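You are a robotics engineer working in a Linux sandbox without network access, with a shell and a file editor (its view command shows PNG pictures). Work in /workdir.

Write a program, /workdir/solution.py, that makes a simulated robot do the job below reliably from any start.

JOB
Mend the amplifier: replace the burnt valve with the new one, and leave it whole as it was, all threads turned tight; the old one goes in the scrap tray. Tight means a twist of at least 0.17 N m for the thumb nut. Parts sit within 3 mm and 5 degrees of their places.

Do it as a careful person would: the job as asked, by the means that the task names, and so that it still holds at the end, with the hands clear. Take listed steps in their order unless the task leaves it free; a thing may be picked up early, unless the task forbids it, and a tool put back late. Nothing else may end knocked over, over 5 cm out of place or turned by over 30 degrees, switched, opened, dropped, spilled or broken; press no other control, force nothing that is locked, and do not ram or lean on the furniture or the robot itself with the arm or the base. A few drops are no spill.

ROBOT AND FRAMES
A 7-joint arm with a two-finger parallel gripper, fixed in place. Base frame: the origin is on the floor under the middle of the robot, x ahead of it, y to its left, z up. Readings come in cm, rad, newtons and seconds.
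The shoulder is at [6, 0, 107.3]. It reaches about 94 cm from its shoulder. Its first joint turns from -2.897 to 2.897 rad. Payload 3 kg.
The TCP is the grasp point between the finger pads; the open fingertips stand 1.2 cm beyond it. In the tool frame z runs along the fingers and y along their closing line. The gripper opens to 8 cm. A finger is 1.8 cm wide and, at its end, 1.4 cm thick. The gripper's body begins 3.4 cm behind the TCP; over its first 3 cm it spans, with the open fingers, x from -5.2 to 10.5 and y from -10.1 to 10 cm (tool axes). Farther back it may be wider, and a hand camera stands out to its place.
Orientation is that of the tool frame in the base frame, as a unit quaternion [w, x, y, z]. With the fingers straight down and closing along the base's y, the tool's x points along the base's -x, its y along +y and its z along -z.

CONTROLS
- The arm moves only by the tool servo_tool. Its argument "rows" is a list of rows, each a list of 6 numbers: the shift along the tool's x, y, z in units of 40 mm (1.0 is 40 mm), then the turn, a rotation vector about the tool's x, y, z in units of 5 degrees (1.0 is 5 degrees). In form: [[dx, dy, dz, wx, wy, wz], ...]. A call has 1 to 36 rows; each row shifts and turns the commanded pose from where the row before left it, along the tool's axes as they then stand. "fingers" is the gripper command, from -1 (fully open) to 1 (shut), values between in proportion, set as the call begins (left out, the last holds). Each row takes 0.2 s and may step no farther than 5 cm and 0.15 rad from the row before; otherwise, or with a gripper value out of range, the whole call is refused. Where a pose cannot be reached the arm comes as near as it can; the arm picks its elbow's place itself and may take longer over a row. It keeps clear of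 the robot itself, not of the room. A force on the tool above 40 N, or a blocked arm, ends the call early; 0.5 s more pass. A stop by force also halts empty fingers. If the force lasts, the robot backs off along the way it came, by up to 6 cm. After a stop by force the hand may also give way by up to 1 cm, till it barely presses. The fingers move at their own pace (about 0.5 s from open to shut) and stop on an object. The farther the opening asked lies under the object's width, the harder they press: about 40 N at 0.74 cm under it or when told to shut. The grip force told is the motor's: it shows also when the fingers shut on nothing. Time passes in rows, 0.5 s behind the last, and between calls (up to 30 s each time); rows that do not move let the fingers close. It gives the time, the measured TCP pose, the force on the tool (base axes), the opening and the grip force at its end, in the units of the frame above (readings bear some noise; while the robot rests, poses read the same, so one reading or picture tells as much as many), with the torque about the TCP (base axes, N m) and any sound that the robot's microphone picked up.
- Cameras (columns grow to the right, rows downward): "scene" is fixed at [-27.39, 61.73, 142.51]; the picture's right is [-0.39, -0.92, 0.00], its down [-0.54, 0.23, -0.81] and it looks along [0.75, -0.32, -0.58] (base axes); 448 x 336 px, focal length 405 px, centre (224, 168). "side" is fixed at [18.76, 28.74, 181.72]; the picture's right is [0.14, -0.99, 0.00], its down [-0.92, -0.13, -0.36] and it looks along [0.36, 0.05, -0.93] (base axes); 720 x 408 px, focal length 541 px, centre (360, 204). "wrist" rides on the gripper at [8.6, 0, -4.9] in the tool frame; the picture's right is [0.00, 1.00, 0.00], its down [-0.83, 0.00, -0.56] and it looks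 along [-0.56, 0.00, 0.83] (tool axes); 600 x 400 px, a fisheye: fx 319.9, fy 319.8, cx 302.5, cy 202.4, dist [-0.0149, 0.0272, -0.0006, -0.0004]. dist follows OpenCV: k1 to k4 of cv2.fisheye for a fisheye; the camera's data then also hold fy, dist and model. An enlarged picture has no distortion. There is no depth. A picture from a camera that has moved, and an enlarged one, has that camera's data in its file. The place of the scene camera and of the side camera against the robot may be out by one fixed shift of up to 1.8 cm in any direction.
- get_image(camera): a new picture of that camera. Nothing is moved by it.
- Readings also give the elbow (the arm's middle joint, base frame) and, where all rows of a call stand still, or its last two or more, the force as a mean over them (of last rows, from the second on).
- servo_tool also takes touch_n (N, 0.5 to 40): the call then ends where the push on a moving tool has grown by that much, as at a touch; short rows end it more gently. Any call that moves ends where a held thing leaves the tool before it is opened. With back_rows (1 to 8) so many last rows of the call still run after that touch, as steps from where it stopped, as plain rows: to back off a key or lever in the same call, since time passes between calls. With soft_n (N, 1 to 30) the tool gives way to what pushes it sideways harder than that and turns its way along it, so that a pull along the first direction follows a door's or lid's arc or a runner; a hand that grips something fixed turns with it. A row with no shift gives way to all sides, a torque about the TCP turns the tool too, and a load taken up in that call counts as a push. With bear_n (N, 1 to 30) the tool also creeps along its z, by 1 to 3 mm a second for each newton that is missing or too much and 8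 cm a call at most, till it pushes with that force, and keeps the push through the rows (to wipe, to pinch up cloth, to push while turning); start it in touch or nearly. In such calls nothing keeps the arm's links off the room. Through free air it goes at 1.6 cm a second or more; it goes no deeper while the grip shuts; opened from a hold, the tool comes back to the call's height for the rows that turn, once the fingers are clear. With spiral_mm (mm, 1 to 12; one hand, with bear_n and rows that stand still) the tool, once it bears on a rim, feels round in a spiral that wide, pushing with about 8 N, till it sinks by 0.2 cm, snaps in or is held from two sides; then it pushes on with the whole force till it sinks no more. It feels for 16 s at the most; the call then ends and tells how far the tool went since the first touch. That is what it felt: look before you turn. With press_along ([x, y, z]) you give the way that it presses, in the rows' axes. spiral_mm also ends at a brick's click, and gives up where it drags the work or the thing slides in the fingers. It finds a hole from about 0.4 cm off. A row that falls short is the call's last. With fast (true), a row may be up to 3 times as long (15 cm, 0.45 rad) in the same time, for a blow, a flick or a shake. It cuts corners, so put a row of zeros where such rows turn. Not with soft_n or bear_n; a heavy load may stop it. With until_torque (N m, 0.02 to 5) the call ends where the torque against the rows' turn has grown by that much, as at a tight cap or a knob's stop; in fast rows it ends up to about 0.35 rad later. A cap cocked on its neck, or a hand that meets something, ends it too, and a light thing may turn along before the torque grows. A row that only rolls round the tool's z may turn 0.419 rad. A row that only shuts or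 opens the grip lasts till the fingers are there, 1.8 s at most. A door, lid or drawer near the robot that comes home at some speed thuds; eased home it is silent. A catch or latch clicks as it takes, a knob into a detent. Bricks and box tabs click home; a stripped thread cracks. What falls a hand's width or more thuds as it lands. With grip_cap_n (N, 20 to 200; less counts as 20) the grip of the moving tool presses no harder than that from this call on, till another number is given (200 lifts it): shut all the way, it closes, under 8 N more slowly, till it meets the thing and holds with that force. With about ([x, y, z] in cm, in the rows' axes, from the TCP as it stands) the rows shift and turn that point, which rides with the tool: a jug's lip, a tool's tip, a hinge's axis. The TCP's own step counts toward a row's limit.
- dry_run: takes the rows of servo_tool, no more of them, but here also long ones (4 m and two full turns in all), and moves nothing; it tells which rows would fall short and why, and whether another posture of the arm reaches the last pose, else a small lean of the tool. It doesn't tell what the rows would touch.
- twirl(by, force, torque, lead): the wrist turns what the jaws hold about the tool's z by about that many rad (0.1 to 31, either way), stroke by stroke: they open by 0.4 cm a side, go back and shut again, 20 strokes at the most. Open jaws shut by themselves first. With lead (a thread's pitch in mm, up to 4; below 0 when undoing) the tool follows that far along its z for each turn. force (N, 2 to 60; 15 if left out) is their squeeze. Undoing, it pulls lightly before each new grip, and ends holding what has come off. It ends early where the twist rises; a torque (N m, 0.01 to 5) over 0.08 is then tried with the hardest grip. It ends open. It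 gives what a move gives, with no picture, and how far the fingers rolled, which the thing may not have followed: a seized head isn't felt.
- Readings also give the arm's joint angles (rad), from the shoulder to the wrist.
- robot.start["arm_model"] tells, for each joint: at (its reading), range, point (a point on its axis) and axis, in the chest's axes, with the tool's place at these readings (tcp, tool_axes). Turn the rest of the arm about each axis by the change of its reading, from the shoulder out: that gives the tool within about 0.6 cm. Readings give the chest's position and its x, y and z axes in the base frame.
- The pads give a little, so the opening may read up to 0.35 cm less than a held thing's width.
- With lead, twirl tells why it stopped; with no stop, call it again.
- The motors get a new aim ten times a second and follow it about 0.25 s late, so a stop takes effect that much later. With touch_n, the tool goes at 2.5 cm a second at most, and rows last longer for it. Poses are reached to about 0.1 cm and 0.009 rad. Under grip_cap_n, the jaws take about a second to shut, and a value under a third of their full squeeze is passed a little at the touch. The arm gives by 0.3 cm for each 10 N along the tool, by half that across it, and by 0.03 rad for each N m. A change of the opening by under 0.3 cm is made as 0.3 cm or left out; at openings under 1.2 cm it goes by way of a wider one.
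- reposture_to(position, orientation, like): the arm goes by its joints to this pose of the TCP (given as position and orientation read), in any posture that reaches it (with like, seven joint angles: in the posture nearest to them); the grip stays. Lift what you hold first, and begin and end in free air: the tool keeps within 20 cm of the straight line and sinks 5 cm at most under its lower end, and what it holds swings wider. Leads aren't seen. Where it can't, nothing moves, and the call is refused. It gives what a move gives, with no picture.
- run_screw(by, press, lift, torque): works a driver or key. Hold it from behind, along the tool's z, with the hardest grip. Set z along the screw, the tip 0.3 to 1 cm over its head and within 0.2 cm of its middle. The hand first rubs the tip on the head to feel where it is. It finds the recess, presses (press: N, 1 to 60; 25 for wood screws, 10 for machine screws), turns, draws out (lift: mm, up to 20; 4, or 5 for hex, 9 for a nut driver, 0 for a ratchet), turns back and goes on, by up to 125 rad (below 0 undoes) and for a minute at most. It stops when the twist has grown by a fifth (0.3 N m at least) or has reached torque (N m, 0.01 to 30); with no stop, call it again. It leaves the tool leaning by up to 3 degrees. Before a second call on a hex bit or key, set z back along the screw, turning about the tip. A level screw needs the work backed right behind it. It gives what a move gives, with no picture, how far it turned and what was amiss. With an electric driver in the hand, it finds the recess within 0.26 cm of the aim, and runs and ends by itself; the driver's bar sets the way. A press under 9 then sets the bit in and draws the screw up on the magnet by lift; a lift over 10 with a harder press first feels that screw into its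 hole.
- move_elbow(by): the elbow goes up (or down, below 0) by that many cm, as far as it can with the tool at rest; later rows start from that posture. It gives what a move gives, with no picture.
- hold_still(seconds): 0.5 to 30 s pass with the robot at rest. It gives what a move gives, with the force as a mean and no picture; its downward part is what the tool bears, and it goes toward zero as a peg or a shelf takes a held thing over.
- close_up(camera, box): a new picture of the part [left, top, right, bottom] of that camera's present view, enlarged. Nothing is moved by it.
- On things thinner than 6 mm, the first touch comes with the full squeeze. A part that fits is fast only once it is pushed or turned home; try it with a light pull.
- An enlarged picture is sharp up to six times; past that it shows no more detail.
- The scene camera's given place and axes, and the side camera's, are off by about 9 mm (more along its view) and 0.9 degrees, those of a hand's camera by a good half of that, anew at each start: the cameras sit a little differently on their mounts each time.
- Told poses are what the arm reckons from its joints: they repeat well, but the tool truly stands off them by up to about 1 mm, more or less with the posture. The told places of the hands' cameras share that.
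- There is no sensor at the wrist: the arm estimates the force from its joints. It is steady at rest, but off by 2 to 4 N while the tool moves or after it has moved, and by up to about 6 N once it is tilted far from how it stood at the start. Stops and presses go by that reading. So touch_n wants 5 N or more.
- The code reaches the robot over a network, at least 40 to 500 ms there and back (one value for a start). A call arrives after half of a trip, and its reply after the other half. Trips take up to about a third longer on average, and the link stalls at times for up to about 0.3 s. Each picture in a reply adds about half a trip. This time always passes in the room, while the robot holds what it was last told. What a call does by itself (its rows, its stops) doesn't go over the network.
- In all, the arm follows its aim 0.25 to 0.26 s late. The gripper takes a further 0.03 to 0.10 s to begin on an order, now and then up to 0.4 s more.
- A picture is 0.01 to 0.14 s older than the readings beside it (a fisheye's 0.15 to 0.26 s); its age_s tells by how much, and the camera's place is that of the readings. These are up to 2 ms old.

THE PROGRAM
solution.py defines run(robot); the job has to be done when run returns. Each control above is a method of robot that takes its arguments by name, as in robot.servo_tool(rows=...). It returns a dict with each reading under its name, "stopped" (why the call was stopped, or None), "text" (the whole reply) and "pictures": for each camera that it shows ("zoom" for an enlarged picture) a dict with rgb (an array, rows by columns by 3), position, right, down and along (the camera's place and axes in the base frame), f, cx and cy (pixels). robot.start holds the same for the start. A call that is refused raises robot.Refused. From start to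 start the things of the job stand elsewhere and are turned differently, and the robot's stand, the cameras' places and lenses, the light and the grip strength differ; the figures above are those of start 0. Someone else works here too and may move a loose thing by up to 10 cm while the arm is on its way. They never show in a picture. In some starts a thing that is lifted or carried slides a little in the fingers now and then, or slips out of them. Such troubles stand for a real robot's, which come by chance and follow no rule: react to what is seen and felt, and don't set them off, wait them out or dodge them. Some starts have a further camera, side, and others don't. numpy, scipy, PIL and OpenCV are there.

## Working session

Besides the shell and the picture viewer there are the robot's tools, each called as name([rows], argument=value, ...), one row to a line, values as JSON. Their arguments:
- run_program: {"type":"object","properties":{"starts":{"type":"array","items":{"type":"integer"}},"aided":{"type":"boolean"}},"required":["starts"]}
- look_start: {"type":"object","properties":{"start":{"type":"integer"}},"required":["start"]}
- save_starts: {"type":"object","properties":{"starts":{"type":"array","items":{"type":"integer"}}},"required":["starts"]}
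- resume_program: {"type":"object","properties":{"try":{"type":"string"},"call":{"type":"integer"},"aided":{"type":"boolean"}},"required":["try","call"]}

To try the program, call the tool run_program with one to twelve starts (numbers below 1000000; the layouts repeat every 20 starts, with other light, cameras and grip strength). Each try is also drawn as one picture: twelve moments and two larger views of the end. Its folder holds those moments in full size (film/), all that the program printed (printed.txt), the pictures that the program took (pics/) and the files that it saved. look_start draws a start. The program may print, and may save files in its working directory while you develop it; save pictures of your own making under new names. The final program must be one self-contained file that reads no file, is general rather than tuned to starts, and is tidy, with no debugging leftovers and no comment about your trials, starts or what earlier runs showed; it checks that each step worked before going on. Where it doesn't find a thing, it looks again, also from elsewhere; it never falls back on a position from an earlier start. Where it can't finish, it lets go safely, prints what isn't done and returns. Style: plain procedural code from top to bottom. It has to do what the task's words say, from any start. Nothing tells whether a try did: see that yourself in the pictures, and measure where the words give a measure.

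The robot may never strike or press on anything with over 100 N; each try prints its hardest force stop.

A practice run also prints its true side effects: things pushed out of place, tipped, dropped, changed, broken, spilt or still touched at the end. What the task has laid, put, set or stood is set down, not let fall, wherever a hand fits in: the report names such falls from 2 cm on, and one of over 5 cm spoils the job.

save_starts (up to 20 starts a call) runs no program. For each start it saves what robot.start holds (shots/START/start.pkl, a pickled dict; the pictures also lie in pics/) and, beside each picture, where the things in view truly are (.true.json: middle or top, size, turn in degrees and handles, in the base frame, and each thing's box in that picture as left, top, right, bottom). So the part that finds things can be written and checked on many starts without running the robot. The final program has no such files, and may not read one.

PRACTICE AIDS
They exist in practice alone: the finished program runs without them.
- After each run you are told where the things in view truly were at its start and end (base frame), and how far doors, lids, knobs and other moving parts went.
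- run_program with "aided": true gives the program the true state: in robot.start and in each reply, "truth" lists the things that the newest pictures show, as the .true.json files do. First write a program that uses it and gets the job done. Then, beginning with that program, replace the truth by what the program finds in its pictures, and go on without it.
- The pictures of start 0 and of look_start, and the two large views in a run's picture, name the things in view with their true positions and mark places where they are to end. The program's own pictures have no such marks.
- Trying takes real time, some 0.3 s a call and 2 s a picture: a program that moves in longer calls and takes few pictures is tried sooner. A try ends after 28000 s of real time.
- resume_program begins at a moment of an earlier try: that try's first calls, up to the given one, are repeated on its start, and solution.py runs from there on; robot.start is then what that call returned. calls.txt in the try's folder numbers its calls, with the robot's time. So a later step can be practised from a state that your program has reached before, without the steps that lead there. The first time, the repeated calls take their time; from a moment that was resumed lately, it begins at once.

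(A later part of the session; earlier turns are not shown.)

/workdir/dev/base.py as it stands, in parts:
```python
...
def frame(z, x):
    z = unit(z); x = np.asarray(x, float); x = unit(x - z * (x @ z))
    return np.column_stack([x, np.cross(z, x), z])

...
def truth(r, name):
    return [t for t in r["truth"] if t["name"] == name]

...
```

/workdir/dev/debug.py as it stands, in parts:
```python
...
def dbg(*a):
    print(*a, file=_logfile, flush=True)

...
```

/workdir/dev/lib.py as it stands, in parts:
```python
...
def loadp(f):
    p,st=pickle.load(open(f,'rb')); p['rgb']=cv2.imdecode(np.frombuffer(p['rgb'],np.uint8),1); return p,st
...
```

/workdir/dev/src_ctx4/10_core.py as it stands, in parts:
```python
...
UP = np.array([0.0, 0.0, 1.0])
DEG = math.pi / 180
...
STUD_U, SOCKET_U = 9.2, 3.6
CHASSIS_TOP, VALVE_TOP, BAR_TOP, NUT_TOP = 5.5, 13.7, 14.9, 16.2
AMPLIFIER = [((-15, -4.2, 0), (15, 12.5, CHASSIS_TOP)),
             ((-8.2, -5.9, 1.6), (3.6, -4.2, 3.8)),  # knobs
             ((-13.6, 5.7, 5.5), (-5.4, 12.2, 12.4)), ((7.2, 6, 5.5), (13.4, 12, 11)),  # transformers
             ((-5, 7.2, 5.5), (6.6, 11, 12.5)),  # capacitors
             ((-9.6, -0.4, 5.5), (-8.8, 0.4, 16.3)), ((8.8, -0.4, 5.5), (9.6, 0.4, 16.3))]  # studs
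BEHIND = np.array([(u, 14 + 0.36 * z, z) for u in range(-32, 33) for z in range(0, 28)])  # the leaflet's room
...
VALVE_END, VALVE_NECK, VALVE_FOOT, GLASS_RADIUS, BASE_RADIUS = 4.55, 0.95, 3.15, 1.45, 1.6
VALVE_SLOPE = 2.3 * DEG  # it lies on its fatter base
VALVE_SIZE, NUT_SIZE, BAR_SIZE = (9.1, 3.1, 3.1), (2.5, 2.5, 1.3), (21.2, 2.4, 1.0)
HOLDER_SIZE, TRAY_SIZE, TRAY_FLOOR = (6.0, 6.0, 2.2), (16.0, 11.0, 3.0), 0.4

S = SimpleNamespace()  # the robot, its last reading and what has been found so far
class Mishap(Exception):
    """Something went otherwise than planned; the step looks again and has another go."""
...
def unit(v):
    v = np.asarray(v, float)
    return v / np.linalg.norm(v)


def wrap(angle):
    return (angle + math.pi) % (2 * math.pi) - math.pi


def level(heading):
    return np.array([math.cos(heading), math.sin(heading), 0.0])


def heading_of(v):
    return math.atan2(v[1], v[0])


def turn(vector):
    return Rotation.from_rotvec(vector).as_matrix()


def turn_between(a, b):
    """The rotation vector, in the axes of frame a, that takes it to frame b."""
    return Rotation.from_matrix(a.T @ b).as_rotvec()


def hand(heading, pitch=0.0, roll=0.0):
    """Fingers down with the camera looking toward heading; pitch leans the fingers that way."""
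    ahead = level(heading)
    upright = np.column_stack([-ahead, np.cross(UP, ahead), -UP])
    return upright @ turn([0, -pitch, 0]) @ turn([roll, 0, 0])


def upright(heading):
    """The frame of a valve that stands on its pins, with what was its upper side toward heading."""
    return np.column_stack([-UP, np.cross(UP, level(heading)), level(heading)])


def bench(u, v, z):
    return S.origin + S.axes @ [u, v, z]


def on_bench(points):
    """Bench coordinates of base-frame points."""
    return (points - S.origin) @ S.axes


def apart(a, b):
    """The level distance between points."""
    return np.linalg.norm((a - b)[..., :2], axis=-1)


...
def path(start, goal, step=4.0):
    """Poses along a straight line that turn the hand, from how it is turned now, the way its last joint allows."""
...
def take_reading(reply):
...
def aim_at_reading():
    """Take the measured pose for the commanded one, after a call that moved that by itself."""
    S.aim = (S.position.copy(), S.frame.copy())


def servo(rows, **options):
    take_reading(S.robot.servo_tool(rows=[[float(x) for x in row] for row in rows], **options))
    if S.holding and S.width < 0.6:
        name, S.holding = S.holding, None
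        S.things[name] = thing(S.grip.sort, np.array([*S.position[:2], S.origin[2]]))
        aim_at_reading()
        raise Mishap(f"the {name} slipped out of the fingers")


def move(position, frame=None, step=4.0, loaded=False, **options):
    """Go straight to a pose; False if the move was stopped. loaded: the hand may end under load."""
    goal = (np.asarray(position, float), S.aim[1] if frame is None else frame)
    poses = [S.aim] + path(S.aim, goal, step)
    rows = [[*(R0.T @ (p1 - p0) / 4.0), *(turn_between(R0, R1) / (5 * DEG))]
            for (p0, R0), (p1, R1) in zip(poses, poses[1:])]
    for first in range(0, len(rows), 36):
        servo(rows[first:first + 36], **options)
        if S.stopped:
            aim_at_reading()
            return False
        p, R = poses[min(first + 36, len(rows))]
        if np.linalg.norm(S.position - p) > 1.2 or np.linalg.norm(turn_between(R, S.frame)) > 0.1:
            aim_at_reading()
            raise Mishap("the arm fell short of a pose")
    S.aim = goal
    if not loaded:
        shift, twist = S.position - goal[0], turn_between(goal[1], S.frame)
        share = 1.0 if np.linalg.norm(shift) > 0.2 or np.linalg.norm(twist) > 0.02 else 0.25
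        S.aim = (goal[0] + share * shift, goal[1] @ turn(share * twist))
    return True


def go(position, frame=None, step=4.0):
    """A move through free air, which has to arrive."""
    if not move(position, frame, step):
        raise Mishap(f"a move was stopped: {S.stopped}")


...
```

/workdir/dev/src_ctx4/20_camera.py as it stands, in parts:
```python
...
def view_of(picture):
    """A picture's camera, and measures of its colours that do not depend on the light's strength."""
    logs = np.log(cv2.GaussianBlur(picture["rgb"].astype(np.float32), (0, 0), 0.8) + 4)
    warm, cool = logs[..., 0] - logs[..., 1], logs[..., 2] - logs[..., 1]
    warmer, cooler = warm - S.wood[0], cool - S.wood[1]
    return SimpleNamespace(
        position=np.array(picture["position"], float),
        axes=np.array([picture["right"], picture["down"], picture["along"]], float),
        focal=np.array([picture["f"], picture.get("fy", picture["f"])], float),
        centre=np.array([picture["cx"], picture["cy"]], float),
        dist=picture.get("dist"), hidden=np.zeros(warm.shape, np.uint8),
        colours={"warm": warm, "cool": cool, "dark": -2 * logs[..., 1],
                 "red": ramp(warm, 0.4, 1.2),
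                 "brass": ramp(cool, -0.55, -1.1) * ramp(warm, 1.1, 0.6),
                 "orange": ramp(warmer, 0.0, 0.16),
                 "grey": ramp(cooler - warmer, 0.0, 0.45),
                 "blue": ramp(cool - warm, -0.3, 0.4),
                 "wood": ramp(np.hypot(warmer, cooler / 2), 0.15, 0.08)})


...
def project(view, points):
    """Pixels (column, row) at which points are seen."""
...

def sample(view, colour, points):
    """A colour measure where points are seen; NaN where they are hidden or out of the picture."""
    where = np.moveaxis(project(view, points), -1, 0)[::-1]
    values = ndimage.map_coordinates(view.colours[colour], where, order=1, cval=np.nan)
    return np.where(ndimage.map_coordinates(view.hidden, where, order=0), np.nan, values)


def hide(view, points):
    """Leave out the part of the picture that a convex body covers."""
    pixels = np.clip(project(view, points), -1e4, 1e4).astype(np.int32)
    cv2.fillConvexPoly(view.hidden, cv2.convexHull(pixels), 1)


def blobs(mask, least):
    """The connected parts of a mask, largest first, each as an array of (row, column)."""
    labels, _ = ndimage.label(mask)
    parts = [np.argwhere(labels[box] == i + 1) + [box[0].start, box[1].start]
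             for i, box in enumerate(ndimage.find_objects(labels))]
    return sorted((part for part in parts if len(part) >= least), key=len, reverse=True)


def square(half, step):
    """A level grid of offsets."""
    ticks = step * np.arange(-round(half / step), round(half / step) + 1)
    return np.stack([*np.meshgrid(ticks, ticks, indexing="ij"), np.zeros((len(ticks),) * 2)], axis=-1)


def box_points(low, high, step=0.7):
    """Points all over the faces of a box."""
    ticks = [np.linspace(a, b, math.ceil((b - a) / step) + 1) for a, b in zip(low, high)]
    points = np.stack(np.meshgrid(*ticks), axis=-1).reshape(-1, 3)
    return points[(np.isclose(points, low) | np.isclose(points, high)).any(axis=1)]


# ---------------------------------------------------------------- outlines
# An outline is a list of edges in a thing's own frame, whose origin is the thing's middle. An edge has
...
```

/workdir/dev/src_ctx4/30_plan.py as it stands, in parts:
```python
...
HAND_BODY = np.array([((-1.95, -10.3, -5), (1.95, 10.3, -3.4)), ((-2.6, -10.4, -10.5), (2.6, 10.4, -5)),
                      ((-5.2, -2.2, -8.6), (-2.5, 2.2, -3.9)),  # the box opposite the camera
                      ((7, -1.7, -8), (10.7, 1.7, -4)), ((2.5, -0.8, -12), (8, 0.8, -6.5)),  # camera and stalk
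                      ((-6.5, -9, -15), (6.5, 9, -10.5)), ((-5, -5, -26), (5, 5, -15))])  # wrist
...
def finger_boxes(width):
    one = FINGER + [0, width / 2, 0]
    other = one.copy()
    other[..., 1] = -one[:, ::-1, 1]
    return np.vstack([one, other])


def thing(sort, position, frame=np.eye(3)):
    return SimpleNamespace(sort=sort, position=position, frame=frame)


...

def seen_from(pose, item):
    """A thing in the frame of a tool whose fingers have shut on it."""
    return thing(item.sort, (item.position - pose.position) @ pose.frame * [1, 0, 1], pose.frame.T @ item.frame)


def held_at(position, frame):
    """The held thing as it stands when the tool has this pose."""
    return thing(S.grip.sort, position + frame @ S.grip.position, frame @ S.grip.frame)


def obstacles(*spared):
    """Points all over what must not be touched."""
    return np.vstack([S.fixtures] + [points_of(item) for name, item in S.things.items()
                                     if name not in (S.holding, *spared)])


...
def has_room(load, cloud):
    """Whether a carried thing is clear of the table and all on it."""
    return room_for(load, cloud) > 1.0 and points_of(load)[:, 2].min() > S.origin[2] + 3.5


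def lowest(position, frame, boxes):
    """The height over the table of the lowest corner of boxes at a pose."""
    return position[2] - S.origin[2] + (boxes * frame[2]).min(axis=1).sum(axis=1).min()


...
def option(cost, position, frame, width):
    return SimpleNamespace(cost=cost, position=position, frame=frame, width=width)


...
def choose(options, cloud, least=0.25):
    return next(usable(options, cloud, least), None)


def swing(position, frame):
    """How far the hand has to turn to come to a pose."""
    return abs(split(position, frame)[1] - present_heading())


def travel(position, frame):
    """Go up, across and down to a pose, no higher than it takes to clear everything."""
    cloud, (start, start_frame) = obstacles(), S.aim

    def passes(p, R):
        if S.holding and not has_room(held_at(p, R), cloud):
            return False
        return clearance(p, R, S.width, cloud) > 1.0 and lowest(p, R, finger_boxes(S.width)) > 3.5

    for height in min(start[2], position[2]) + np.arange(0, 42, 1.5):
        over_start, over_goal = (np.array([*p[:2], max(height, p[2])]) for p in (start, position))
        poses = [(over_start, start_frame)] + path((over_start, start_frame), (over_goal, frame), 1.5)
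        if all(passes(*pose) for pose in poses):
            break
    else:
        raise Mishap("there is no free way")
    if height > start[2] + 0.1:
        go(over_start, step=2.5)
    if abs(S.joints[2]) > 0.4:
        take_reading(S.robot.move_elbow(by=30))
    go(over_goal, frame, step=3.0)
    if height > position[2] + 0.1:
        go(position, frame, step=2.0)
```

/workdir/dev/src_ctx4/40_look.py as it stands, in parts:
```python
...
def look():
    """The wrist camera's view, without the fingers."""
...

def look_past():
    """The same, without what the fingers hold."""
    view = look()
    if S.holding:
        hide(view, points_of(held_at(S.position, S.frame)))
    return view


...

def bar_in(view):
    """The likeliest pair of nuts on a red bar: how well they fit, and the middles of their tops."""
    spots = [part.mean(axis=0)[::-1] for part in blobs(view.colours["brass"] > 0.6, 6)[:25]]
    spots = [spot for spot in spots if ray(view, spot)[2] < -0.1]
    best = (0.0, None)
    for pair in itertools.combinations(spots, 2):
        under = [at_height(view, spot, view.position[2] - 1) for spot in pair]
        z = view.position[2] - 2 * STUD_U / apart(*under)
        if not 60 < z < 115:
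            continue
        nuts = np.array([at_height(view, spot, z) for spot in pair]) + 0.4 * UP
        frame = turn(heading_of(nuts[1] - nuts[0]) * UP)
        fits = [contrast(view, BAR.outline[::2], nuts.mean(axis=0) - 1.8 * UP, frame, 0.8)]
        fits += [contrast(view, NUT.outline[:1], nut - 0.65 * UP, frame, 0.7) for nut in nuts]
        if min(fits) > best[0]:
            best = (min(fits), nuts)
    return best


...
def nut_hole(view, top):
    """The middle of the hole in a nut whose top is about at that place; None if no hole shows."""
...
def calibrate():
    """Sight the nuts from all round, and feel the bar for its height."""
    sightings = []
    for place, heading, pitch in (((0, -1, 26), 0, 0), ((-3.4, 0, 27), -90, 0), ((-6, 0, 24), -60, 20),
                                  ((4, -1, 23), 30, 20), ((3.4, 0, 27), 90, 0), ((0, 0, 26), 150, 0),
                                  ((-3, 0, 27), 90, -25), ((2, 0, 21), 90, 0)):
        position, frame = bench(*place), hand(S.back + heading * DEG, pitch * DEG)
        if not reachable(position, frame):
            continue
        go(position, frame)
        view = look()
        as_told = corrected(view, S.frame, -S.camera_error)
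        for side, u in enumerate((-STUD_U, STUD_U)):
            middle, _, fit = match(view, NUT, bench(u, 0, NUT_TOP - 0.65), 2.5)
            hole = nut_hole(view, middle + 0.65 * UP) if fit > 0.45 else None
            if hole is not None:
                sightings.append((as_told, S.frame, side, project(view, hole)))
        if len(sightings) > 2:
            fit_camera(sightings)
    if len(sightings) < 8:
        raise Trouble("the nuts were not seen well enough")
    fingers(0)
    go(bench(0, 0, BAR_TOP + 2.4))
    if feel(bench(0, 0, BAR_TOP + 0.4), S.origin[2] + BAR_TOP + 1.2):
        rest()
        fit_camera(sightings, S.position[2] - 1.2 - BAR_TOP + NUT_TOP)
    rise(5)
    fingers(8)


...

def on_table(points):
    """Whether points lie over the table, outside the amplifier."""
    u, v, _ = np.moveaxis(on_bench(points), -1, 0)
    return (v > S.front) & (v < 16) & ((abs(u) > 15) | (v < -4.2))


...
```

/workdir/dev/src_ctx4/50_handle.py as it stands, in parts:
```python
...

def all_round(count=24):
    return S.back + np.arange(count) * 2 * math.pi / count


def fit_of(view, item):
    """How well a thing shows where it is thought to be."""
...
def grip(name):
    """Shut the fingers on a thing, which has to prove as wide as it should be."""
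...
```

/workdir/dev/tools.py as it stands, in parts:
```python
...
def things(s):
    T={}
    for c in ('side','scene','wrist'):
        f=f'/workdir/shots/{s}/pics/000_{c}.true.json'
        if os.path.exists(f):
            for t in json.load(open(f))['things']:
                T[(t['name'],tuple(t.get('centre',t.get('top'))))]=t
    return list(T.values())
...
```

View /workdir/tmp/m.png

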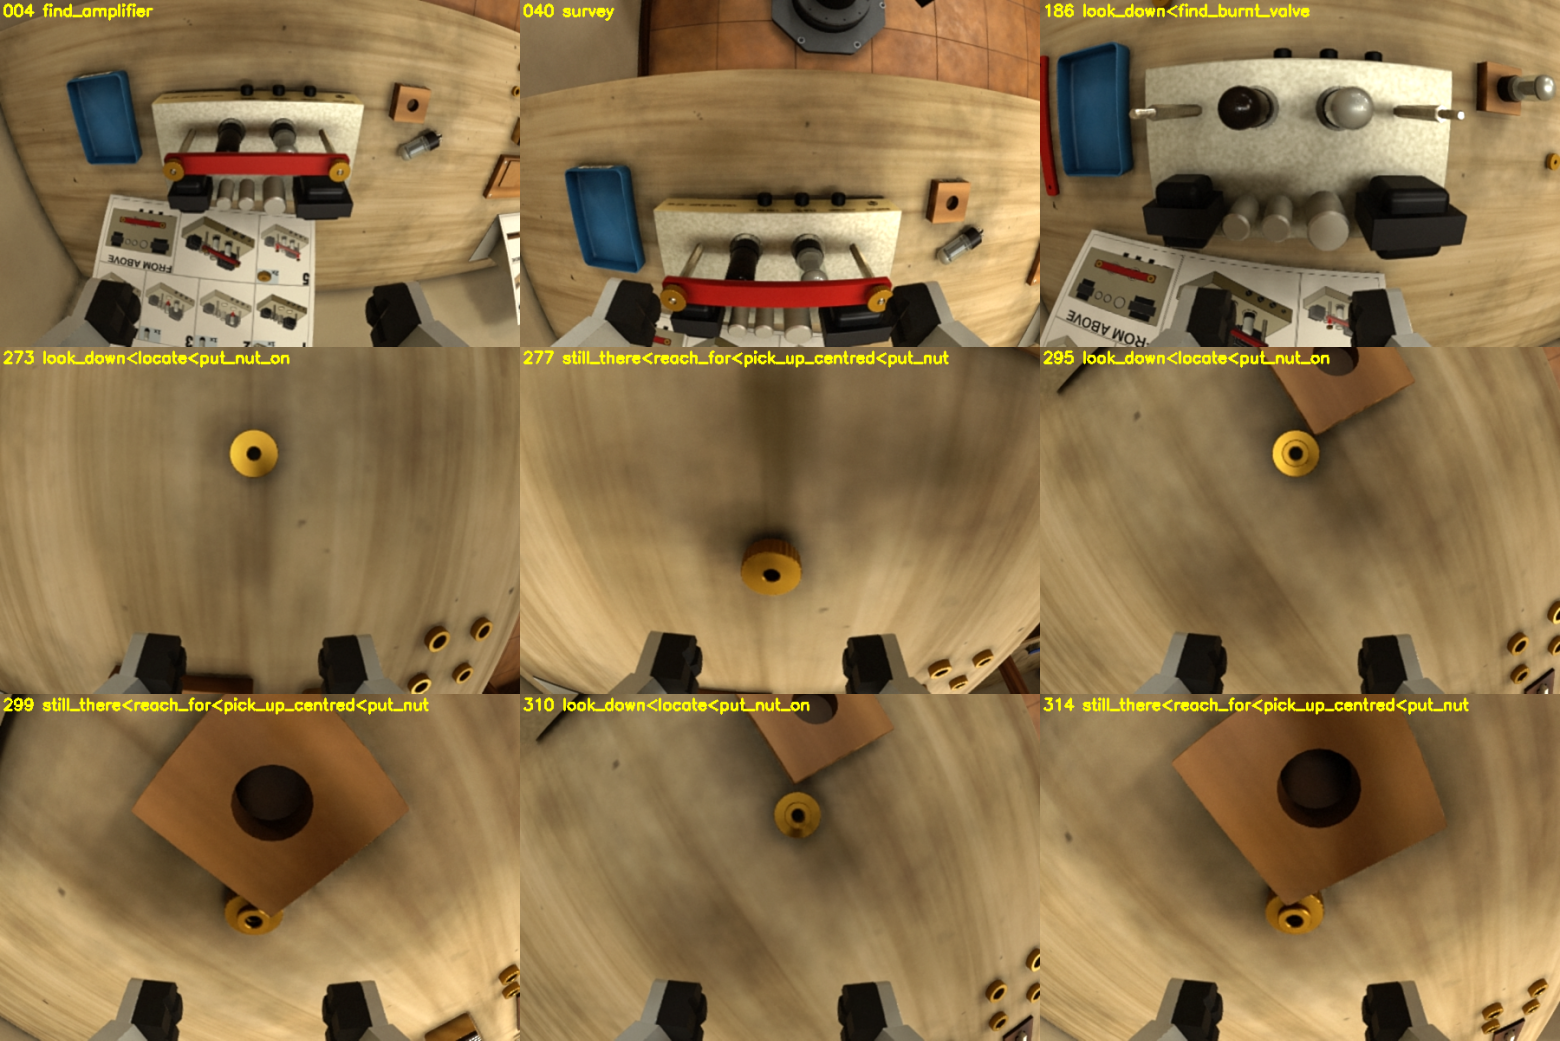

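```bash
cd /workdir && python3 - <<'E'
import re
p='dev/src/10_core.py'; s=open(p).read()
s=s.replace('''VALVE_SIZE, NUT_SIZE, BAR_SIZE = (9.1, 3.1, 3.1), (2.5, 2.5, 1.3), (21.2, 2.4, 1.0)
HOLDER_SIZE, TRAY_SIZE, TRAY_FLOOR = (6.0, 6.0, 2.2), (16.0, 11.0, 3.0), 0.4
''','''NUT_HALF, NUT_RADIUS, BAR_HALF, HOLDER_TOP, TRAY_FLOOR = 0.65, 1.25, 0.5, 2.2, 0.4
''')
s=s.replace('''def upright(heading):
    """The frame of a valve that stands on its pins, with what was its upper side toward heading."""
    return np.column_stack([-UP, np.cross(UP, level(heading)), level(heading)])
''','''def lying(heading, dip=0.0):
    """A thing's frame. Its x, which runs toward a valve's pins or a nut's collar, dips by an angle."""
    return turn(heading * UP) @ turn([0, dip, 0])


def upright(heading):
    return lying(heading, math.pi / 2)


def angles_of(frame):
    """The heading and the dip of a thing's frame."""
    return heading_of(np.cross(frame[:, 1], UP)), math.atan2(-frame[2, 0], frame[2, 2])
''')
s=s.replace('''        S.things[name] = thing(S.grip.sort, np.array([*S.position[:2], S.origin[2]]))
''','''        S.things[name] = thing(S.grip.sort, np.array([*S.position[:2], S.origin[2]]), astray=True)
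''')
a=s.index('def move(position'); b=s.index('def go(position')
s=s[:a]+'''def follow(poses, loaded=False, **options):
    """Go through poses, one a row; False if the move was stopped. loaded: the hand may end under load."""
    rows = [[*(R0.T @ (p1 - p0) / 4.0), *(turn_between(R0, R1) / (5 * DEG))]
            for (p0, R0), (p1, R1) in zip([S.aim] + poses, poses)]
    for first in range(0, len(rows), 36):
        servo(rows[first:first + 36], **options)
        if S.stopped:
            aim_at_reading()
            return False
        S.aim = poses[:first + 36][-1]
        shift, twist = S.position - S.aim[0], turn_between(S.aim[1], S.frame)
        if np.linalg.norm(shift) > 1.2 or np.linalg.norm(twist) > 0.1:
            aim_at_reading()
            raise Mishap("the arm fell short of a pose")
    if not loaded:
        share = 1.0 if np.linalg.norm(shift) > 0.2 or np.linalg.norm(twist) > 0.02 else 0.25
        S.aim = (S.aim[0] + share * shift, S.aim[1] @ turn(share * twist))
    return True


def move(position, frame=None, step=4.0, **options):
    """Go straight to a pose; False if the move was stopped."""
    return follow(path(S.aim, (position, S.aim[1] if frame is None else frame), step), **options)


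'''+s[b:]
open(p,'w').write(s)

p='dev/src/20_camera.py'; s=open(p).read()
s=s.replace('''hidden=np.zeros(warm.shape, np.uint8),''','''cover=np.zeros(warm.shape, np.float32),''')
s=s.replace('''"dark": -2 * logs[..., 1],''','''"dark": -2 * logs.max(axis=-1),''')
a=s.index('def sample('); b=s.index('def blobs(')
s=s[:a]+'''def sample(view, colour, points):
    """A colour measure where points are seen; NaN where they are out of the picture or behind something."""
    where = np.moveaxis(project(view, points), -1, 0)[::-1]
    values = ndimage.map_coordinates(view.colours[colour], where, order=1, cval=np.nan)
    return np.where(ndimage.map_coordinates(view.cover, where, order=0) > points[..., 2].mean(), np.nan, values)


def hide(view, points):
    """Note that a convex body covers a part of the picture for all that lies lower than its top."""
    pixels = np.clip(project(view, points), -1e4, 1e4).astype(np.int32)
    cover = cv2.fillConvexPoly(np.zeros_like(view.cover), cv2.convexHull(pixels), points[:, 2].max() + 0.1)
    view.cover = np.maximum(view.cover, cover)


'''+s[b:]
a=s.index('# ---------------------------------------------------------------- outlines')
s=s[:a]+'''def circle(count, span=2 * math.pi):
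    """Unit vectors in the x-y plane, spread evenly to both sides of x."""
    angles = (np.arange(count) + 0.5 - count / 2) * span / count
    return np.column_stack([np.cos(angles), np.sin(angles), 0 * angles])


def revolved(rings):
    """Points on rings round the x axis, each given by its place and radius."""
    return np.vstack([[x, 0, 0] + radius * circle(16)[:, [2, 0, 1]] for x, radius in rings])


# ---------------------------------------------------------------- outlines
# An outline is what a sort of thing shows to an eye, all in the thing's own frame about its middle:
# for each colour, points on its edges and the normals that lead out of that colour.

def facing(eye):
    """Rows: the x axis as it appears to an eye, the direction across it, and that toward the eye."""
    across = unit(np.cross(eye + [0, 0, 1e-6], [1, 0, 0]))
    return np.array([np.cross(across, unit(eye)), across, unit(eye)])


def block_outline(sort, eye):
    """The edges between a face that is turned to the eye and one that is not."""
    shown = (eye * sort.sides > sort.half).sum(axis=1) == 1
    points, sides = sort.edges[shown], sort.sides[shown]
    normals = np.cross(1.0 - abs(sides), eye - points)
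    normals *= (np.sign((normals * sides).sum(axis=1)) / np.linalg.norm(normals, axis=1))[:, None]
    return [(sort.colour, points, normals)]


def valve_outline(sort, eye):
    """The glass with its dome and the dark base, whose upper edge shows only on clear glass."""
    along, across, _ = axes = facing(eye)
    x, dome = np.array([1.0, 0, 0]), GLASS_RADIUS - VALVE_END
    band = BASE_RADIUS * circle(6, 2.2)[:, :2] @ [np.cross(x, across), across]
    glass = [(dome * x + GLASS_RADIUS * normal, normal) for normal in -circle(8, math.pi) @ axes]
    glass += [(at * x + GLASS_RADIUS * side, side) for at in np.linspace(-2.9, 0.7, 9) for side in (across, -across)]
    base = [(at * x + BASE_RADIUS * side, side) for at in np.linspace(1.2, 2.9, 4) for side in (across, -across)]
    base += [(VALVE_FOOT * x + point * np.sign(VALVE_FOOT - eye[0]), along) for point in band]
    if sort.colour != "dark":
        base += [(VALVE_NECK * x + point, -along) for point in band]
    return [(colour, *np.array(edge).swapaxes(0, 1)) for colour, edge in ((sort.colour, glass), ("dark", base))]


def nut_outline(sort, eye):
    """The hull of disc and collar, and the hole unless it is seen edge-on."""
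    ways = circle(24) @ facing(eye)
    reaches = (sort.points @ ways.T).max(axis=0) / np.maximum(ways @ ways.T, 1e-3)
    points, normals = ways * reaches.min(axis=1)[:, None], ways[reaches.argmin(axis=1)]
    if abs(unit(eye)[0]) > 0.5:
        rim = circle(12)[:, [2, 0, 1]]
        points = np.vstack([points, [math.copysign(NUT_HALF, eye[0]), 0, 0] + 0.38 * rim])
        normals = np.vstack([normals, -rim])
    return [(sort.colour, points, normals)]


def kind(colour, outline, points, lies):
    """A sort of thing. lies has, for each height that it may rest on, the dips that it may have there."""
    return SimpleNamespace(colour=colour, outline=outline, points=points, half=points.max(axis=0), lies=lies)


def block(colour, size, lies):
    half = np.array(size) / 2
    sort = kind(colour, block_outline, box_points(-half, half), lies)
    edges = [(np.array(sides), at) for sides in itertools.product((-1, 0, 1), repeat=3) if sides.count(0) == 1
             for at in np.linspace(-0.75, 0.75, 2 + int(min(size[sides.index(0)], 12)))]
    sort.sides = np.array([sides for sides, _ in edges])
    sort.edges = np.array([np.where(sides, sides, at) for sides, at in edges]) * half
    return sort


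VALVE_POINTS = revolved([(-VALVE_END, 0.3), (-4.1, 1.1), (3.9, 1.0), (VALVE_END, 1.0)]
                        + [(x, GLASS_RADIUS) for x in np.arange(-3.3, VALVE_NECK - 0.3, 0.7)]
                        + [(x, BASE_RADIUS) for x in np.linspace(VALVE_NECK, VALVE_FOOT, 4)])
VALVE_LIES = {0: (0,), 0.8: (90,), 0.1: (20, -20, 45, -45), HOLDER_TOP: (0,), CHASSIS_TOP: (0, 90, 25, -25)}
NEW_VALVE = kind("grey", valve_outline, VALVE_POINTS, VALVE_LIES)
OLD_VALVE = kind("dark", valve_outline, VALVE_POINTS, VALVE_LIES)
NUT = kind("brass", nut_outline,
           revolved([(-NUT_HALF, 0.5), (-NUT_HALF, NUT_RADIUS), (0.15, NUT_RADIUS), (NUT_HALF, 0.7)]),
           {floor: (90, -90, 0) for floor in (0, HOLDER_TOP, CHASSIS_TOP, 12, BAR_TOP)})
BAR = block("red", (21.2, 2.4, 2 * BAR_HALF),
            {0: (0,), 0.1: (8, 18, 32, 48), 2.8: (0,), CHASSIS_TOP: (0, 20), VALVE_TOP: (0, 6)})
HOLDER = block("orange", (6.0, 6.0, HOLDER_TOP), {0: (0,)})
TRAY = block("blue", (16.0, 11.0, 3.0), {0: (0,)})
TRAY.points = TRAY.points[np.isclose(abs(TRAY.points), TRAY.half)[:, :2].any(axis=1)]  # its walls alone


def thing(sort, position, frame=np.eye(3), astray=False):
    return SimpleNamespace(sort=sort, position=position, frame=frame, astray=astray)


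def points_of(item):
    return item.position + item.sort.points @ item.frame.T


def depth_of(sort, frame):
    """How far a thing that is turned so reaches down from its middle."""
    return -(sort.points @ frame[2]).min()


def edge_pairs(view, item, gaps):
    """For each colour, the offsets from a thing's middle to points just inside and just outside its edges."""
    outline = item.sort.outline(item.sort, (view.position - item.position) @ item.frame)
    return [(colour, np.hstack([[points - gap * normals, points + gap * normals] for gap in gaps]) @ item.frame.T)
            for colour, points, normals in outline]


def contrasts(views, item, gaps):
    """From -1 to 1 for each point of a thing's outline in the views; NaN where it cannot be seen."""
    return np.tanh(1.5 * np.concatenate([np.subtract(*sample(view, colour, item.position + pairs))
                                         for view in views for colour, pairs in edge_pairs(view, item, gaps)]))


def fit_of(views, item, gaps=(0.3,)):
    """How well a thing shows where it is thought to be: about 0.9 for a perfect fit."""
    values = contrasts(views, item, gaps)
    return np.nansum(values) / (0.4 * len(values) + 0.6 * np.isfinite(values).sum())


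def settle(views, item, free):
    """The thing shifted and turned to where it fits best; free tells which of x, y, z, heading, dip may change."""
    numbers = np.array([*item.position, *angles_of(item.frame)])
    turning = 0.25 / item.sort.half.max()
    steps = np.diag([0.2, 0.2, 0.3, turning, turning])[free]

    def placed(change):
        x = numbers + change @ steps
        return thing(item.sort, x[:3], lying(*x[3:]))

    change = np.zeros(len(free))
    for size, gaps in ((1.0, (0.35, 0.18)), (0.3, (0.18, 0.07))):
        simplex = np.vstack([change, change + size * np.eye(len(free))])
        change = minimize(lambda change: -fit_of(views, placed(change), gaps), change, method="Nelder-Mead",
                          options={"initial_simplex": simplex, "xatol": 0.03, "fatol": 1e-3}).x
    found = placed(change)
    found.fit, found.sharp_fit = fit_of(views, found), fit_of(views, found, (0.3, 0.12))
    return found


def match(views, sort, centre, dip, reach, allowed=None):
    """The best place for a thing that has this dip and its middle at the centre's height, within reach of that."""
    step = 0.25 if reach < 10 else 0.33
    edge = math.ceil((1.3 * np.linalg.norm(sort.half) + 0.5) / step)
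    grid = centre + square(reach + edge * step, step)
    maps = [{colour: sample(view, colour, grid).astype(np.float32) for colour in {sort.colour, "dark"}}
            for view in views]
    places = grid[edge:-edge, edge:-edge]
    size, best = len(places), (-np.inf, None)
    barred = 0.0 if allowed is None else 2.0 * ~allowed(places)
    on_end = abs(dip) > 80 * DEG
    span = math.pi if sort.outline is block_outline and not dip else 2 * math.pi
    for heading in [0.0] if on_end else np.arange(0, span, min(0.2, 0.6 / np.linalg.norm(sort.half))):
        total, seen, count = 0.0, 0.0, 0
        for view, colours in zip(views, maps):
            slant = (centre - view.position) / (centre - view.position)[2]
            for colour, pairs in edge_pairs(view, thing(sort, centre, lying(heading, dip)), [0.35]):
                cells = np.round((pairs - pairs[..., 2:] * slant) / step).astype(int).clip(-edge, edge) + edge
                for (i, j, _), (k, m, _) in zip(*cells):
                    rise = colours[colour][i:i + size, j:j + size] - colours[colour][k:k + size, m:m + size]
                    valid = np.isfinite(rise)
                    total, seen, count = total + np.where(valid, np.tanh(1.5 * rise), 0), seen + valid, count + 1
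        fits = total / (0.4 * count + 0.6 * seen) - barred
        if fits.max() > best[0]:
            best = (fits.max(), thing(sort, places.reshape(-1, 3)[fits.argmax()], lying(heading, dip)))
    fit, item = best
    if fit > 0.15:
        return settle(views, item, [0, 1] if on_end else [0, 1, 3])
    item.fit = item.sharp_fit = 0.0
    return item
'''
open(p,'w').write(s)

p='dev/src/30_plan.py'; s=open(p).read()
a=s.index('def thing('); b=s.index('def seen_from(')
s=s[:a]+s[b:]
a=s.index('def travel(')
s=s[:a]+'''def headroom(tops, position, frame, boxes):
    """How far boxes at a pose have to rise to be above all these points, with 1 cm to spare all round."""
    up = np.where(abs(frame[2]) < 1e-6, 1e-6, frame[2])
    ends = (((tops - position) @ frame)[:, None, None] - boxes - [[-1.0], [1.0]]) / up
    enter, leave = ends.min(axis=2).max(axis=-1), ends.max(axis=2).min(axis=-1)
    return leave[enter < leave].max(initial=-np.inf)


def safe_height(tops, position, frame):
    """The lowest that the tool may be at a place for the hand and its load to clear everything."""
    tips = finger_boxes(S.width)
    rises = [headroom(tops, position, frame, np.vstack([HAND_BODY, tips])),
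             1.0 - lowest(position, frame, HAND_BODY), 3.5 - lowest(position, frame, tips)]
    if S.holding:
        load = held_at(position, frame)
        rises += [headroom(tops, load.position, load.frame, np.array([(-load.sort.half, load.sort.half)])),
                  S.origin[2] + 3.5 - points_of(load)[:, 2].min()]
    return position[2] + max(rises)


def travel(position, frame):
    """Go to a pose over everything in between; a load is carried no higher than that takes."""
    if abs(S.joints[2]) > 0.4 and not S.holding:
        go(np.array([*S.aim[0][:2], max(S.aim[0][2], S.origin[2] + 12)]), step=2.5)
        take_reading(S.robot.move_elbow(by=30))
    cloud = obstacles()
    cloud = cloud[np.argsort(-cloud[:, 2])]
    tops = cloud[np.unique(np.round(cloud[:, :2] / 0.4), axis=0, return_index=True)[1]]
    poses = [S.aim] + path(S.aim, (position, frame), 2.5)
    heights = ndimage.maximum_filter1d([safe_height(tops[apart(tops, p) < 30], p, R) for p, R in poses], 3)
    if not S.holding:
        heights = np.maximum(heights, [p[2] for p, _ in poses])
    heights = np.concatenate([[S.aim[0][2]], heights, [position[2]]])
    heights = np.minimum(np.maximum.accumulate(heights), np.maximum.accumulate(heights[::-1])[::-1])
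    corners = [(np.array([*p[:2], z]), R) for (p, R), z in zip(poses[:1] + poses + poses[-1:], heights)]
    rows = []
    for (p0, R0), (p1, R1) in zip(corners, corners[1:]):
        count = math.ceil(max(np.linalg.norm(p1 - p0) / 2.8, np.linalg.norm(turn_between(R0, R1))))
        rows += [(p0 + (p1 - p0) * s, R0 @ turn(s * turn_between(R0, R1))) for s in np.linspace(0, 1, count + 1)[1:]]
    if rows and not follow(rows):
        raise Mishap(f"a move was stopped: {S.stopped}")
'''
open(p,'w').write(s)
E
grep -n "move_elbow\|move_e" runs/031_start*/log.txt | awk '{print $NF}' | sort | uniq -c; grep -h -B1 -A0 "move_e" runs/031_start{1,8}/log.txt | cut -c1-190 | head -12
```

```text
      1 [travel<look_down<find_burnt_valve]
     24 [travel<look_down<locate]
     12 [travel<look_down<survey]
      3 [travel<lower_onto<put_bar_on]
      2 [travel<lower_onto<put_nut_on]
      1 [travel<nudge<stand_new_valve]
      2 [travel<park<stand_new_valve]
     18 [travel<park<take_nut_off]
      2 [travel<plug_new_valve]
      5 [travel<put_in_holder<stand_new_valve]
     11 [travel<reach_for<feel_studs]
      2 [travel<reach_for<pick_up]
      4 [travel<reach_for<pick_up_centred]
      1 [travel<reach_for<pull_old_valve]
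      3 [travel<reach_for<take_bar_off]
      9 [travel<reach_for<take_nut_off]
      5 [travel<reach_for<tighten]
     11 [travel<scrap_old_valve]
   #94 149s servo_ {'rows': 1} -> [-24.95, -3.86, 13.77] F[-0.2, 0.6, -2.3] Mz-0.36 w4.49 g0 q[-1.18, 0.87, 0.87, 1.66, -0.59, 1.87, -2.95]   [travel<reach_for<feel_studs]
   #95 151s move_e {'by': 30} -> [-25.05, -3.86, 13.78] F[-0.1, 0.3, -1.6] Mz-0.39 w4.49 g0 q[-0.83, 0.68, 0.41, 1.68, -0.35, 1.75, -3.15]   [travel<reach_for<feel_studs]
--
   #184 649s servo_ {'rows': 1, 'fingers': -0.05} -> [26.03, 5.77, 20.49] F[1.0, 0.8, 0.4] Mz-0.02 w4.22 g0 q[-1.07, 0.86, -0.44, 1.14, 0.12, 1.49, -0.66]   [fingers<reach_for<pull_old_valve
   #185 650s move_e {'by': 30} -> [26.04, 5.76, 20.5] F[1.0, 0.5, 0.6] Mz-0.06 w4.22 g0 q[-1.2, 0.82, -0.22, 1.14, -0.03, 1.48, -0.58]   [travel<reach_for<pull_old_valve]
--
   #193 667s servo_ {'rows': 5} -> [3.65, -0.09, 25.45] F[0.1, 0.0, -1.2] Mz-0.32 w2.71 g41 q[-0.46, -0.02, -0.62, 2.4, -0.82, 0.5, 1.43]   [travel<scrap_old_valve]
   #194 668s move_e {'by': 30} -> [3.65, -0.08, 25.44] F[0.2, 0.3, -1.0] Mz-0.29 w2.71 g41 q[-0.46, -0.02, -0.62, 2.4, -0.83, 0.5, 1.43]   [travel<scrap_old_valve]
--
   #203 687s servo_ {'rows': 3} -> [26.74, -3.91, 7.63] F[1.8, -1.0, 0.4] Mz0.14 w4.20 g0 q[-1.06, 0.66, -0.55, 1.99, 1.53, 0.83, 0.94]   [rise<set_down<scrap_old_valve]
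   #204 688s move_e {'by': 30} -> [26.68, -3.93, 7.65] F[1.2, -0.9, 1.5] Mz0.20 w4.20 g0 q[-1.18, 0.63, -0.42, 1.99, 1.47, 0.76, 0.95]   [travel<look_down<locate]
--
```

```bash
cd /workdir && python3 - <<'E'
p='dev/src/30_plan.py'; s=open(p).read()
s=s.replace('''    if abs(S.joints[2]) > 0.4 and not S.holding:
        go(np.array([*S.aim[0][:2], max(S.aim[0][2], S.origin[2] + 12)]), step=2.5)
''','''    if abs(S.joints[2]) > 0.4:
''')
open(p,'w').write(s)

p='dev/src/40_look.py'; s=open(p).read()
a=s.index('def look_past('); b=s.index('def bar_in(')
s=s[:a]+'''def without_others(view, *spared):
    """A view without the amplifier and the loose things that are known, except those named."""
    for low, high in AMPLIFIER:
        hide(view, S.origin + box_points(low, high, 30.0) @ S.axes.T)
    for name, item in S.things.items():
        if name not in (*spared, "tray") and not item.astray:
            hide(view, points_of(held_at(S.position, S.frame) if name == S.holding else item))
    return view


def look_from(options):
    """Look from the cheapest of these poses that has room."""
    cloud = obstacles()
    pose = choose([pose for pose in options if not S.holding or has_room(held_at(pose.position, pose.frame), cloud)],
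                  cloud, 1.5)
    if pose is None:
        raise Mishap("a place cannot be looked at")
    travel(pose.position, pose.frame)
    return look()


def viewpoint(spot, distance, heading, slant):
    """The pose from which the camera looks at a spot, slanted toward a heading."""
    frame = hand(heading, 0.6 * slant - 20 * DEG)
    position = spot - distance * hand(heading, slant)[:, 2] - frame @ S.camera
    return option(0.2 * distance + swing(position, frame), position, frame, S.width)


def look_down(spot, height):
    """Look from straight above a spot, from that height or as little higher as the hand needs."""
    return look_from([viewpoint(spot, height + more, heading, 0) for more in (0, 4, 9, 15) for heading in all_round(12)])


def look_at(name, item, distance, unlike=None):
    """Look at a thing with nothing in between: across it if it is long, and from elsewhere than an earlier view."""
    screen, options = obstacles(name) - item.position, []
    screen = screen[screen[:, 2] > 0.5]
    for heading, slant in itertools.product(all_round(12), np.array([0, 20, 40, 55]) * DEG):
        way = hand(heading, slant)[:, 2]
        cost = 2 * slant + 4 * (2 - np.linalg.norm(np.cross(screen, way), axis=1).min(initial=2))
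        if item.sort.half[0] > 4:
            cost += 10 * (way @ item.frame[:, 0]) ** 2
        if unlike is not None:
            cost += 60 * max(0, way @ unit(item.position - unlike.position) - 0.78)
        for more in (0, 4, 9):
            options.append(viewpoint(item.position, distance + more, heading, slant))
            options[-1].cost += cost
    return without_others(look_from(options), name)


'''+s[b:]
a=s.index("        frame = turn(heading_of(nuts[1]"); b=s.index("        if min(fits) > best[0]:")
s=s[:a]+'''        bar = thing(BAR, nuts.mean(axis=0) - 1.8 * UP, lying(heading_of(nuts[1] - nuts[0])))
        fits = [fit_of([view], item, [0.7]) for item in [bar] + [thing(NUT, nut - NUT_HALF * UP, upright(0)) for nut in nuts]]
'''+s[b:]
s=s.replace('''            middle, _, fit = match(view, NUT, bench(u, 0, NUT_TOP - 0.65), 2.5)
            hole = nut_hole(view, middle + 0.65 * UP) if fit > 0.45 else None
''','''            nut = match([view], NUT, bench(u, 0, NUT_TOP - NUT_HALF), 90 * DEG, 2.5)
            hole = nut_hole(view, nut.position + NUT_HALF * UP) if nut.fit > 0.45 else None
''')
a=s.index('def on_table(')
s=s[:a]+'''def over_table(points):
    """Whether points lie over the part of the table that has been mapped."""
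    u, v, _ = np.moveaxis(on_bench(points), -1, 0)
    return (v > S.front) & (v < 16) & (u > -60) & (u < 45)


def at_rest(views, sort, near, reach, floor, dip, allowed=over_table):
    """The best match for a thing that rests with this dip on a floor of this height."""
    height = S.origin[2] + floor + depth_of(sort, lying(0, dip * DEG))
    return match(views, sort, np.array([*near[:2], height]), dip * DEG, reach, allowed)


def survey():
    """Map the table: its extent, the loose things of the job, and whatever else stands on it."""
    S.fixtures = S.origin + np.vstack([box_points(*box) for box in AMPLIFIER] + [BEHIND]) @ S.axes.T
    S.things = {"bar": seated_bar()}
    for side, word in ((-1, "left"), (1, "right")):
        S.things[word + " nut"] = seated_nut(side)
        S.things[word + " valve"] = seated_valve(NEW_VALVE, side)
    views = []
    for u in (0, 22, -22, -38):
        options = [viewpoint(bench(u, -16, 0), 36, heading, 0) for heading in all_round(12)]
        for pose in options:
            pose.cost = abs(wrap(heading_of(-pose.frame[:, 0]) - S.back))
        view = look_from(options)
        if not views:
            before = np.array([bench(u, v, 0) for u in range(-20, 21) for v in range(-17, -8)])
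            S.wood = [np.nanmedian(sample(view, colour, before)) for colour in ("warm", "cool")]
            view = look()
        views.append(without_others(view))
    cells = np.array([[bench(u, v, 0.1) for v in range(-35, 17)] for u in range(-60, 46)])
    woods = np.array([sample(view, "wood", cells) for view in views])
    wood, seen = (woods > 0.5).any(axis=0), np.isfinite(woods).any(axis=0)
    share = (woods > 0.5).sum(axis=(0, 1)) / np.maximum(np.isfinite(woods).sum(axis=(0, 1)), 1)
    S.front = on_bench(cells[0, 1 + np.argmax(share[2:25] - share[:23])])[1]
    for name in ("tray", "holder", "new valve"):
        item = max((at_rest([view], SORTS[name], view.position, 24, 0, 0) for view in views), key=lambda item: item.fit)
        dbg("survey", name, on_bench(item.position).round(1), round(item.fit, 2))
        item.astray = item.fit < 0.45
        S.things[name] = item
    others = cells[ndimage.binary_opening(seen & ~wood, np.ones((2, 2))) & over_table(cells)]
    for item in S.things.values():
        others = others[(abs((others - item.position) @ item.frame) > item.sort.half + 3.5).any(axis=1)]
    others = others[cKDTree(S.fixtures).query(others)[0] > 3.5]
    S.clutter = cKDTree(others[:, :2])
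    S.fixtures = np.vstack([S.fixtures, others + 2 * UP, others + 4.5 * UP])
    dbg("clutter", len(others), on_bench(others)[:, 0].max(initial=-99).round(), "front", S.front)


def likeliest(views, sort, near, reach, refuted):
    """The place and the way of lying that fit the views best; the plain ways are tried first."""
    def allowed(places):
        free = over_table(places) & (S.clutter.query(places[..., :2])[0] > 2)
        return free & np.all([np.linalg.norm(places - wrong, axis=-1) > 2 for wrong in refuted], axis=0)

    found = []
    for floor, dips in sort.lies.items():
        found += [at_rest(views, sort, near, reach, floor, dip, allowed) for dip in dips]
        best = max(found, key=lambda item: item.sharp_fit)
        if best.fit > 0.72:
            break
    return best


def sight(name, guess, refuted):
    """Look closely from two sides at where a thing is thought to be; the thing, or None if it is not there."""
    sort = SORTS[name]
    distance = 15 + 1.2 * sort.half.max() + 5 * (name == "holder")
    for _ in range(3):
        views = [look_at(name, guess, distance)]
        views.append(look_at(name, guess, distance, views[0]))
        item = likeliest(views, sort, guess.position, 7, refuted)
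        if len(sort.lies) > 1 and item.fit > 0.3:
            freed = settle(views, item, [0, 1, 2] if stands(item) else [0, 1, 2, 3, 4])
            item = freed if freed.sharp_fit > item.sharp_fit + 0.06 else item
        dbg("sight", name, on_bench(item.position).round(2), (np.array(angles_of(item.frame)) / DEG - [S.back / DEG - 90, 0]).round(1), round(item.fit, 2), round(item.sharp_fit, 2), truth(name))
        if item.fit < 0.35:
            break
        if np.linalg.norm(item.position - guess.position) < 3:
            return settle(views[:1], item, [0, 1] if stands(item) else [0, 1, 3]) if item.fit > 0.5 else None
        guess = S.things[name] = item
    return None


def locate(name):
    """Find a loose thing, where it last was or anywhere else on the table or the amplifier."""
    last, refuted = S.things[name], []
    item = None if last.astray else sight(name, last, refuted)
    spots = [last.position] + [bench(u, v, 0) for u, v in ((0, -10), (-24, -4), (24, -4), (0, 4), (-38, -2), (36, -2))]
    while item is None and spots:
        spot = np.array([*spots.pop(0)[:2], S.origin[2]])
        guess = likeliest([without_others(look_down(spot, 34), name)], SORTS[name], spot, 20, refuted)
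        dbg("search", name, on_bench(guess.position).round(1), (np.array(angles_of(guess.frame)) / DEG - [S.back / DEG - 90, 0]).round(), round(guess.fit, 2), truth(name))
        if guess.fit > 0.3:
            S.things[name] = guess
            item = sight(name, guess, refuted)
            refuted.append(guess.position)
    if item is None:
        S.things[name] = thing(last.sort, last.position, last.frame, astray=True)
        raise Mishap(f"the {name} was not found")
    if item.sort is BAR and item.frame[:, 0] @ last.frame[:, 0] < 0:
        item.frame = item.frame * [-1, -1, 1]
    S.things[name] = item
    return item
'''
open(p,'w').write(s)

p='dev/src/20_camera.py'; s=open(p).read()
s=s.replace('''  # its walls alone
''','''  # its walls alone
SORTS = {"new valve": NEW_VALVE, "old valve": OLD_VALVE, "left nut": NUT, "right nut": NUT,
         "bar": BAR, "holder": HOLDER, "tray": TRAY}
''')
s=s.replace('''def points_of(item):''','''def seated_bar():
    return thing(BAR, bench(0, 0, BAR_TOP - BAR_HALF), S.axes)


def seated_nut(side):
    return thing(NUT, bench(side * STUD_U, 0, NUT_TOP - NUT_HALF), upright(S.back))


def seated_valve(sort, side):
    return thing(sort, bench(side * SOCKET_U, 0, VALVE_TOP - VALVE_END), upright(S.back))


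def stands(item):
    """Whether a thing's x axis is about upright, either way up."""
    return abs(item.frame[2, 0]) > 0.97


def points_of(item):''')
open(p,'w').write(s)

p='dev/src/50_handle.py'; s=open(p).read()
s=s.replace('''def all_round(count=24):
    return S.back + np.arange(count) * 2 * math.pi / count


''','')
open(p,'w').write(s)
p='dev/src/10_core.py'; s=open(p).read()
s=s.replace('''def apart(a, b):''','''def all_round(count=24):
    return S.back + np.arange(count) * 2 * math.pi / count


def apart(a, b):''')
open(p,'w').write(s)
E
cat tmp/inhand.py; python3 - <<'E'
import sys; sys.path.insert(0,'/workdir/dev')
from lib import *
p,st=loadp('/workdir/runs/031_start3/p299.pkl')
for t in st['truth']: print(t)
E
```

```text
import sys; sys.path.insert(0,'/workdir/dev')
from lib import *
def rel(st):
    g=st['grip']; p=st['position']; R=st['frame']; want=p+R@g.position
    key={'bar':'retainer bar','old valve':'burnt valve','new valve':'valve'}.get(st['holding'],'thumb nut')
    c=[t for t in st['truth'] if t['name']==key and 'centre' in t]
    if not c: return None
    t=min(c,key=lambda t:np.linalg.norm(np.array(t['centre'])-want))
    F=R@g.frame
    if 'valve' in key:
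        ax=F[:,0] if g.sort.half[0]>4 else -F[:,2]; tilt=math.degrees(math.acos(np.clip(-ax[2],-1,1)))
    else: tilt=math.degrees(math.acos(np.clip(F[2,2],-1,1)))
    return ((np.array(t['centre'])-want)@R).round(2), t['tilt'], round(tilt)
if __name__=='__main__':
  for run in sys.argv[1:]:
    out=[]
    for f in sorted(glob.glob(run+'/p[0-9]*.pkl'),key=lambda f:int(os.path.basename(f)[1:-4])):
        p,st=pickle.load(open(f,'rb'))
        if st.get('holding') and 'truth' in st:
            r=rel(st)
            if r: out.append('%s %s %s %d/%d'%(os.path.basename(f)[1:-4],st['holding'][:5],' '.join('%.1f'%x for x in r[0]),r[1],r[2]))
    print(run[5:],' | '.join(out))
{'name': 'retainer bar', 'centre': [56.8, 29.1, 88.4], 'size': [21.2, 2.4, 1.0], 'yaw': -45.0, 'tilt': 0, 'foot_top_z': [87.9, 88.9]}
{'name': 'valve', 'centre': [54.2, 31.7, 83.2], 'size': [3.2, 3.2, 9.1], 'yaw': -45.0, 'tilt': 0, 'foot_top_z': [78.6, 87.7]}
{'name': 'valve', 'centre': [59.3, 26.7, 83.2], 'size': [3.2, 3.2, 9.1], 'yaw': -1.0, 'tilt': 0, 'foot_top_z': [78.6, 87.7]}
{'name': 'thumb nut', 'centre': [36.8, 49.3, 74.6], 'size': [2.5, 2.5, 1.3], 'yaw': 76.0, 'tilt': 180, 'foot_top_z': [74.0, 75.3]}
{'name': 'thumb nut', 'centre': [58.2, 8.0, 74.6], 'size': [2.5, 2.5, 1.3], 'yaw': 60.0, 'tilt': 0, 'foot_top_z': [74.0, 75.3]}
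{'name': 'burnt valve', 'centre': [74.6, 9.9, 75.9], 'size': [3.2, 3.2, 9.1], 'yaw': 149.0, 'tilt': 92, 'foot_top_z': [73.6, 78.3]}
{'name': 'scrap tray', 'top': [74.5, 10.1, 74.4], 'size': [10.4, 15.4], 'yaw': -45.0}
{'name': 'valve holder', 'centre': [36.2, 44.0, 75.1], 'size': [6.0, 6.0, 2.2], 'yaw': -44.0, 'tilt': 0, 'foot_top_z': [74.0, 76.2]}
{'name': 'knurled bushing', 'centre': [13.7, 58.7, 74.4], 'size': [2.1, 2.1, 0.9], 'yaw': -45.0, 'tilt': 0, 'foot_top_z': [74.0, 74.9]}
{'name': 'knurled bushing', 'centre': [10.0, 55.0, 74.4], 'size': [2.1, 2.1, 0.9], 'yaw': -45.0, 'tilt': 0, 'foot_top_z': [74.0, 74.9]}
{'name': 'valve amplifier', 'centre': [59.1, 31.5, 82.1], 'size': [30.0, 18.4, 16.3], 'yaw': -45.0, 'tilt': 0, 'foot_top_z': [74.0, 90.3]}
{'name': 'knurled bushing', 'centre': [10.0, 62.4, 74.4], 'size': [2.1, 2.1, 0.9], 'yaw': -45.0, 'tilt': 0, 'foot_top_z': [74.0, 74.9]}
{'name': 'knurled bushing', 'centre': [6.4, 58.7, 74.4], 'size': [2.1, 2.1, 0.9], 'yaw': -45.0, 'tilt': 0, 'foot_top_z': [74.0, 74.9]}
{'name': 'bone nut', 'centre': [3.0, 65.3, 75.1], 'size': [0.5, 3.8, 1.1], 'yaw': 45.0, 'tilt': 0, 'foot_top_z': [74.6, 75.7]}
```

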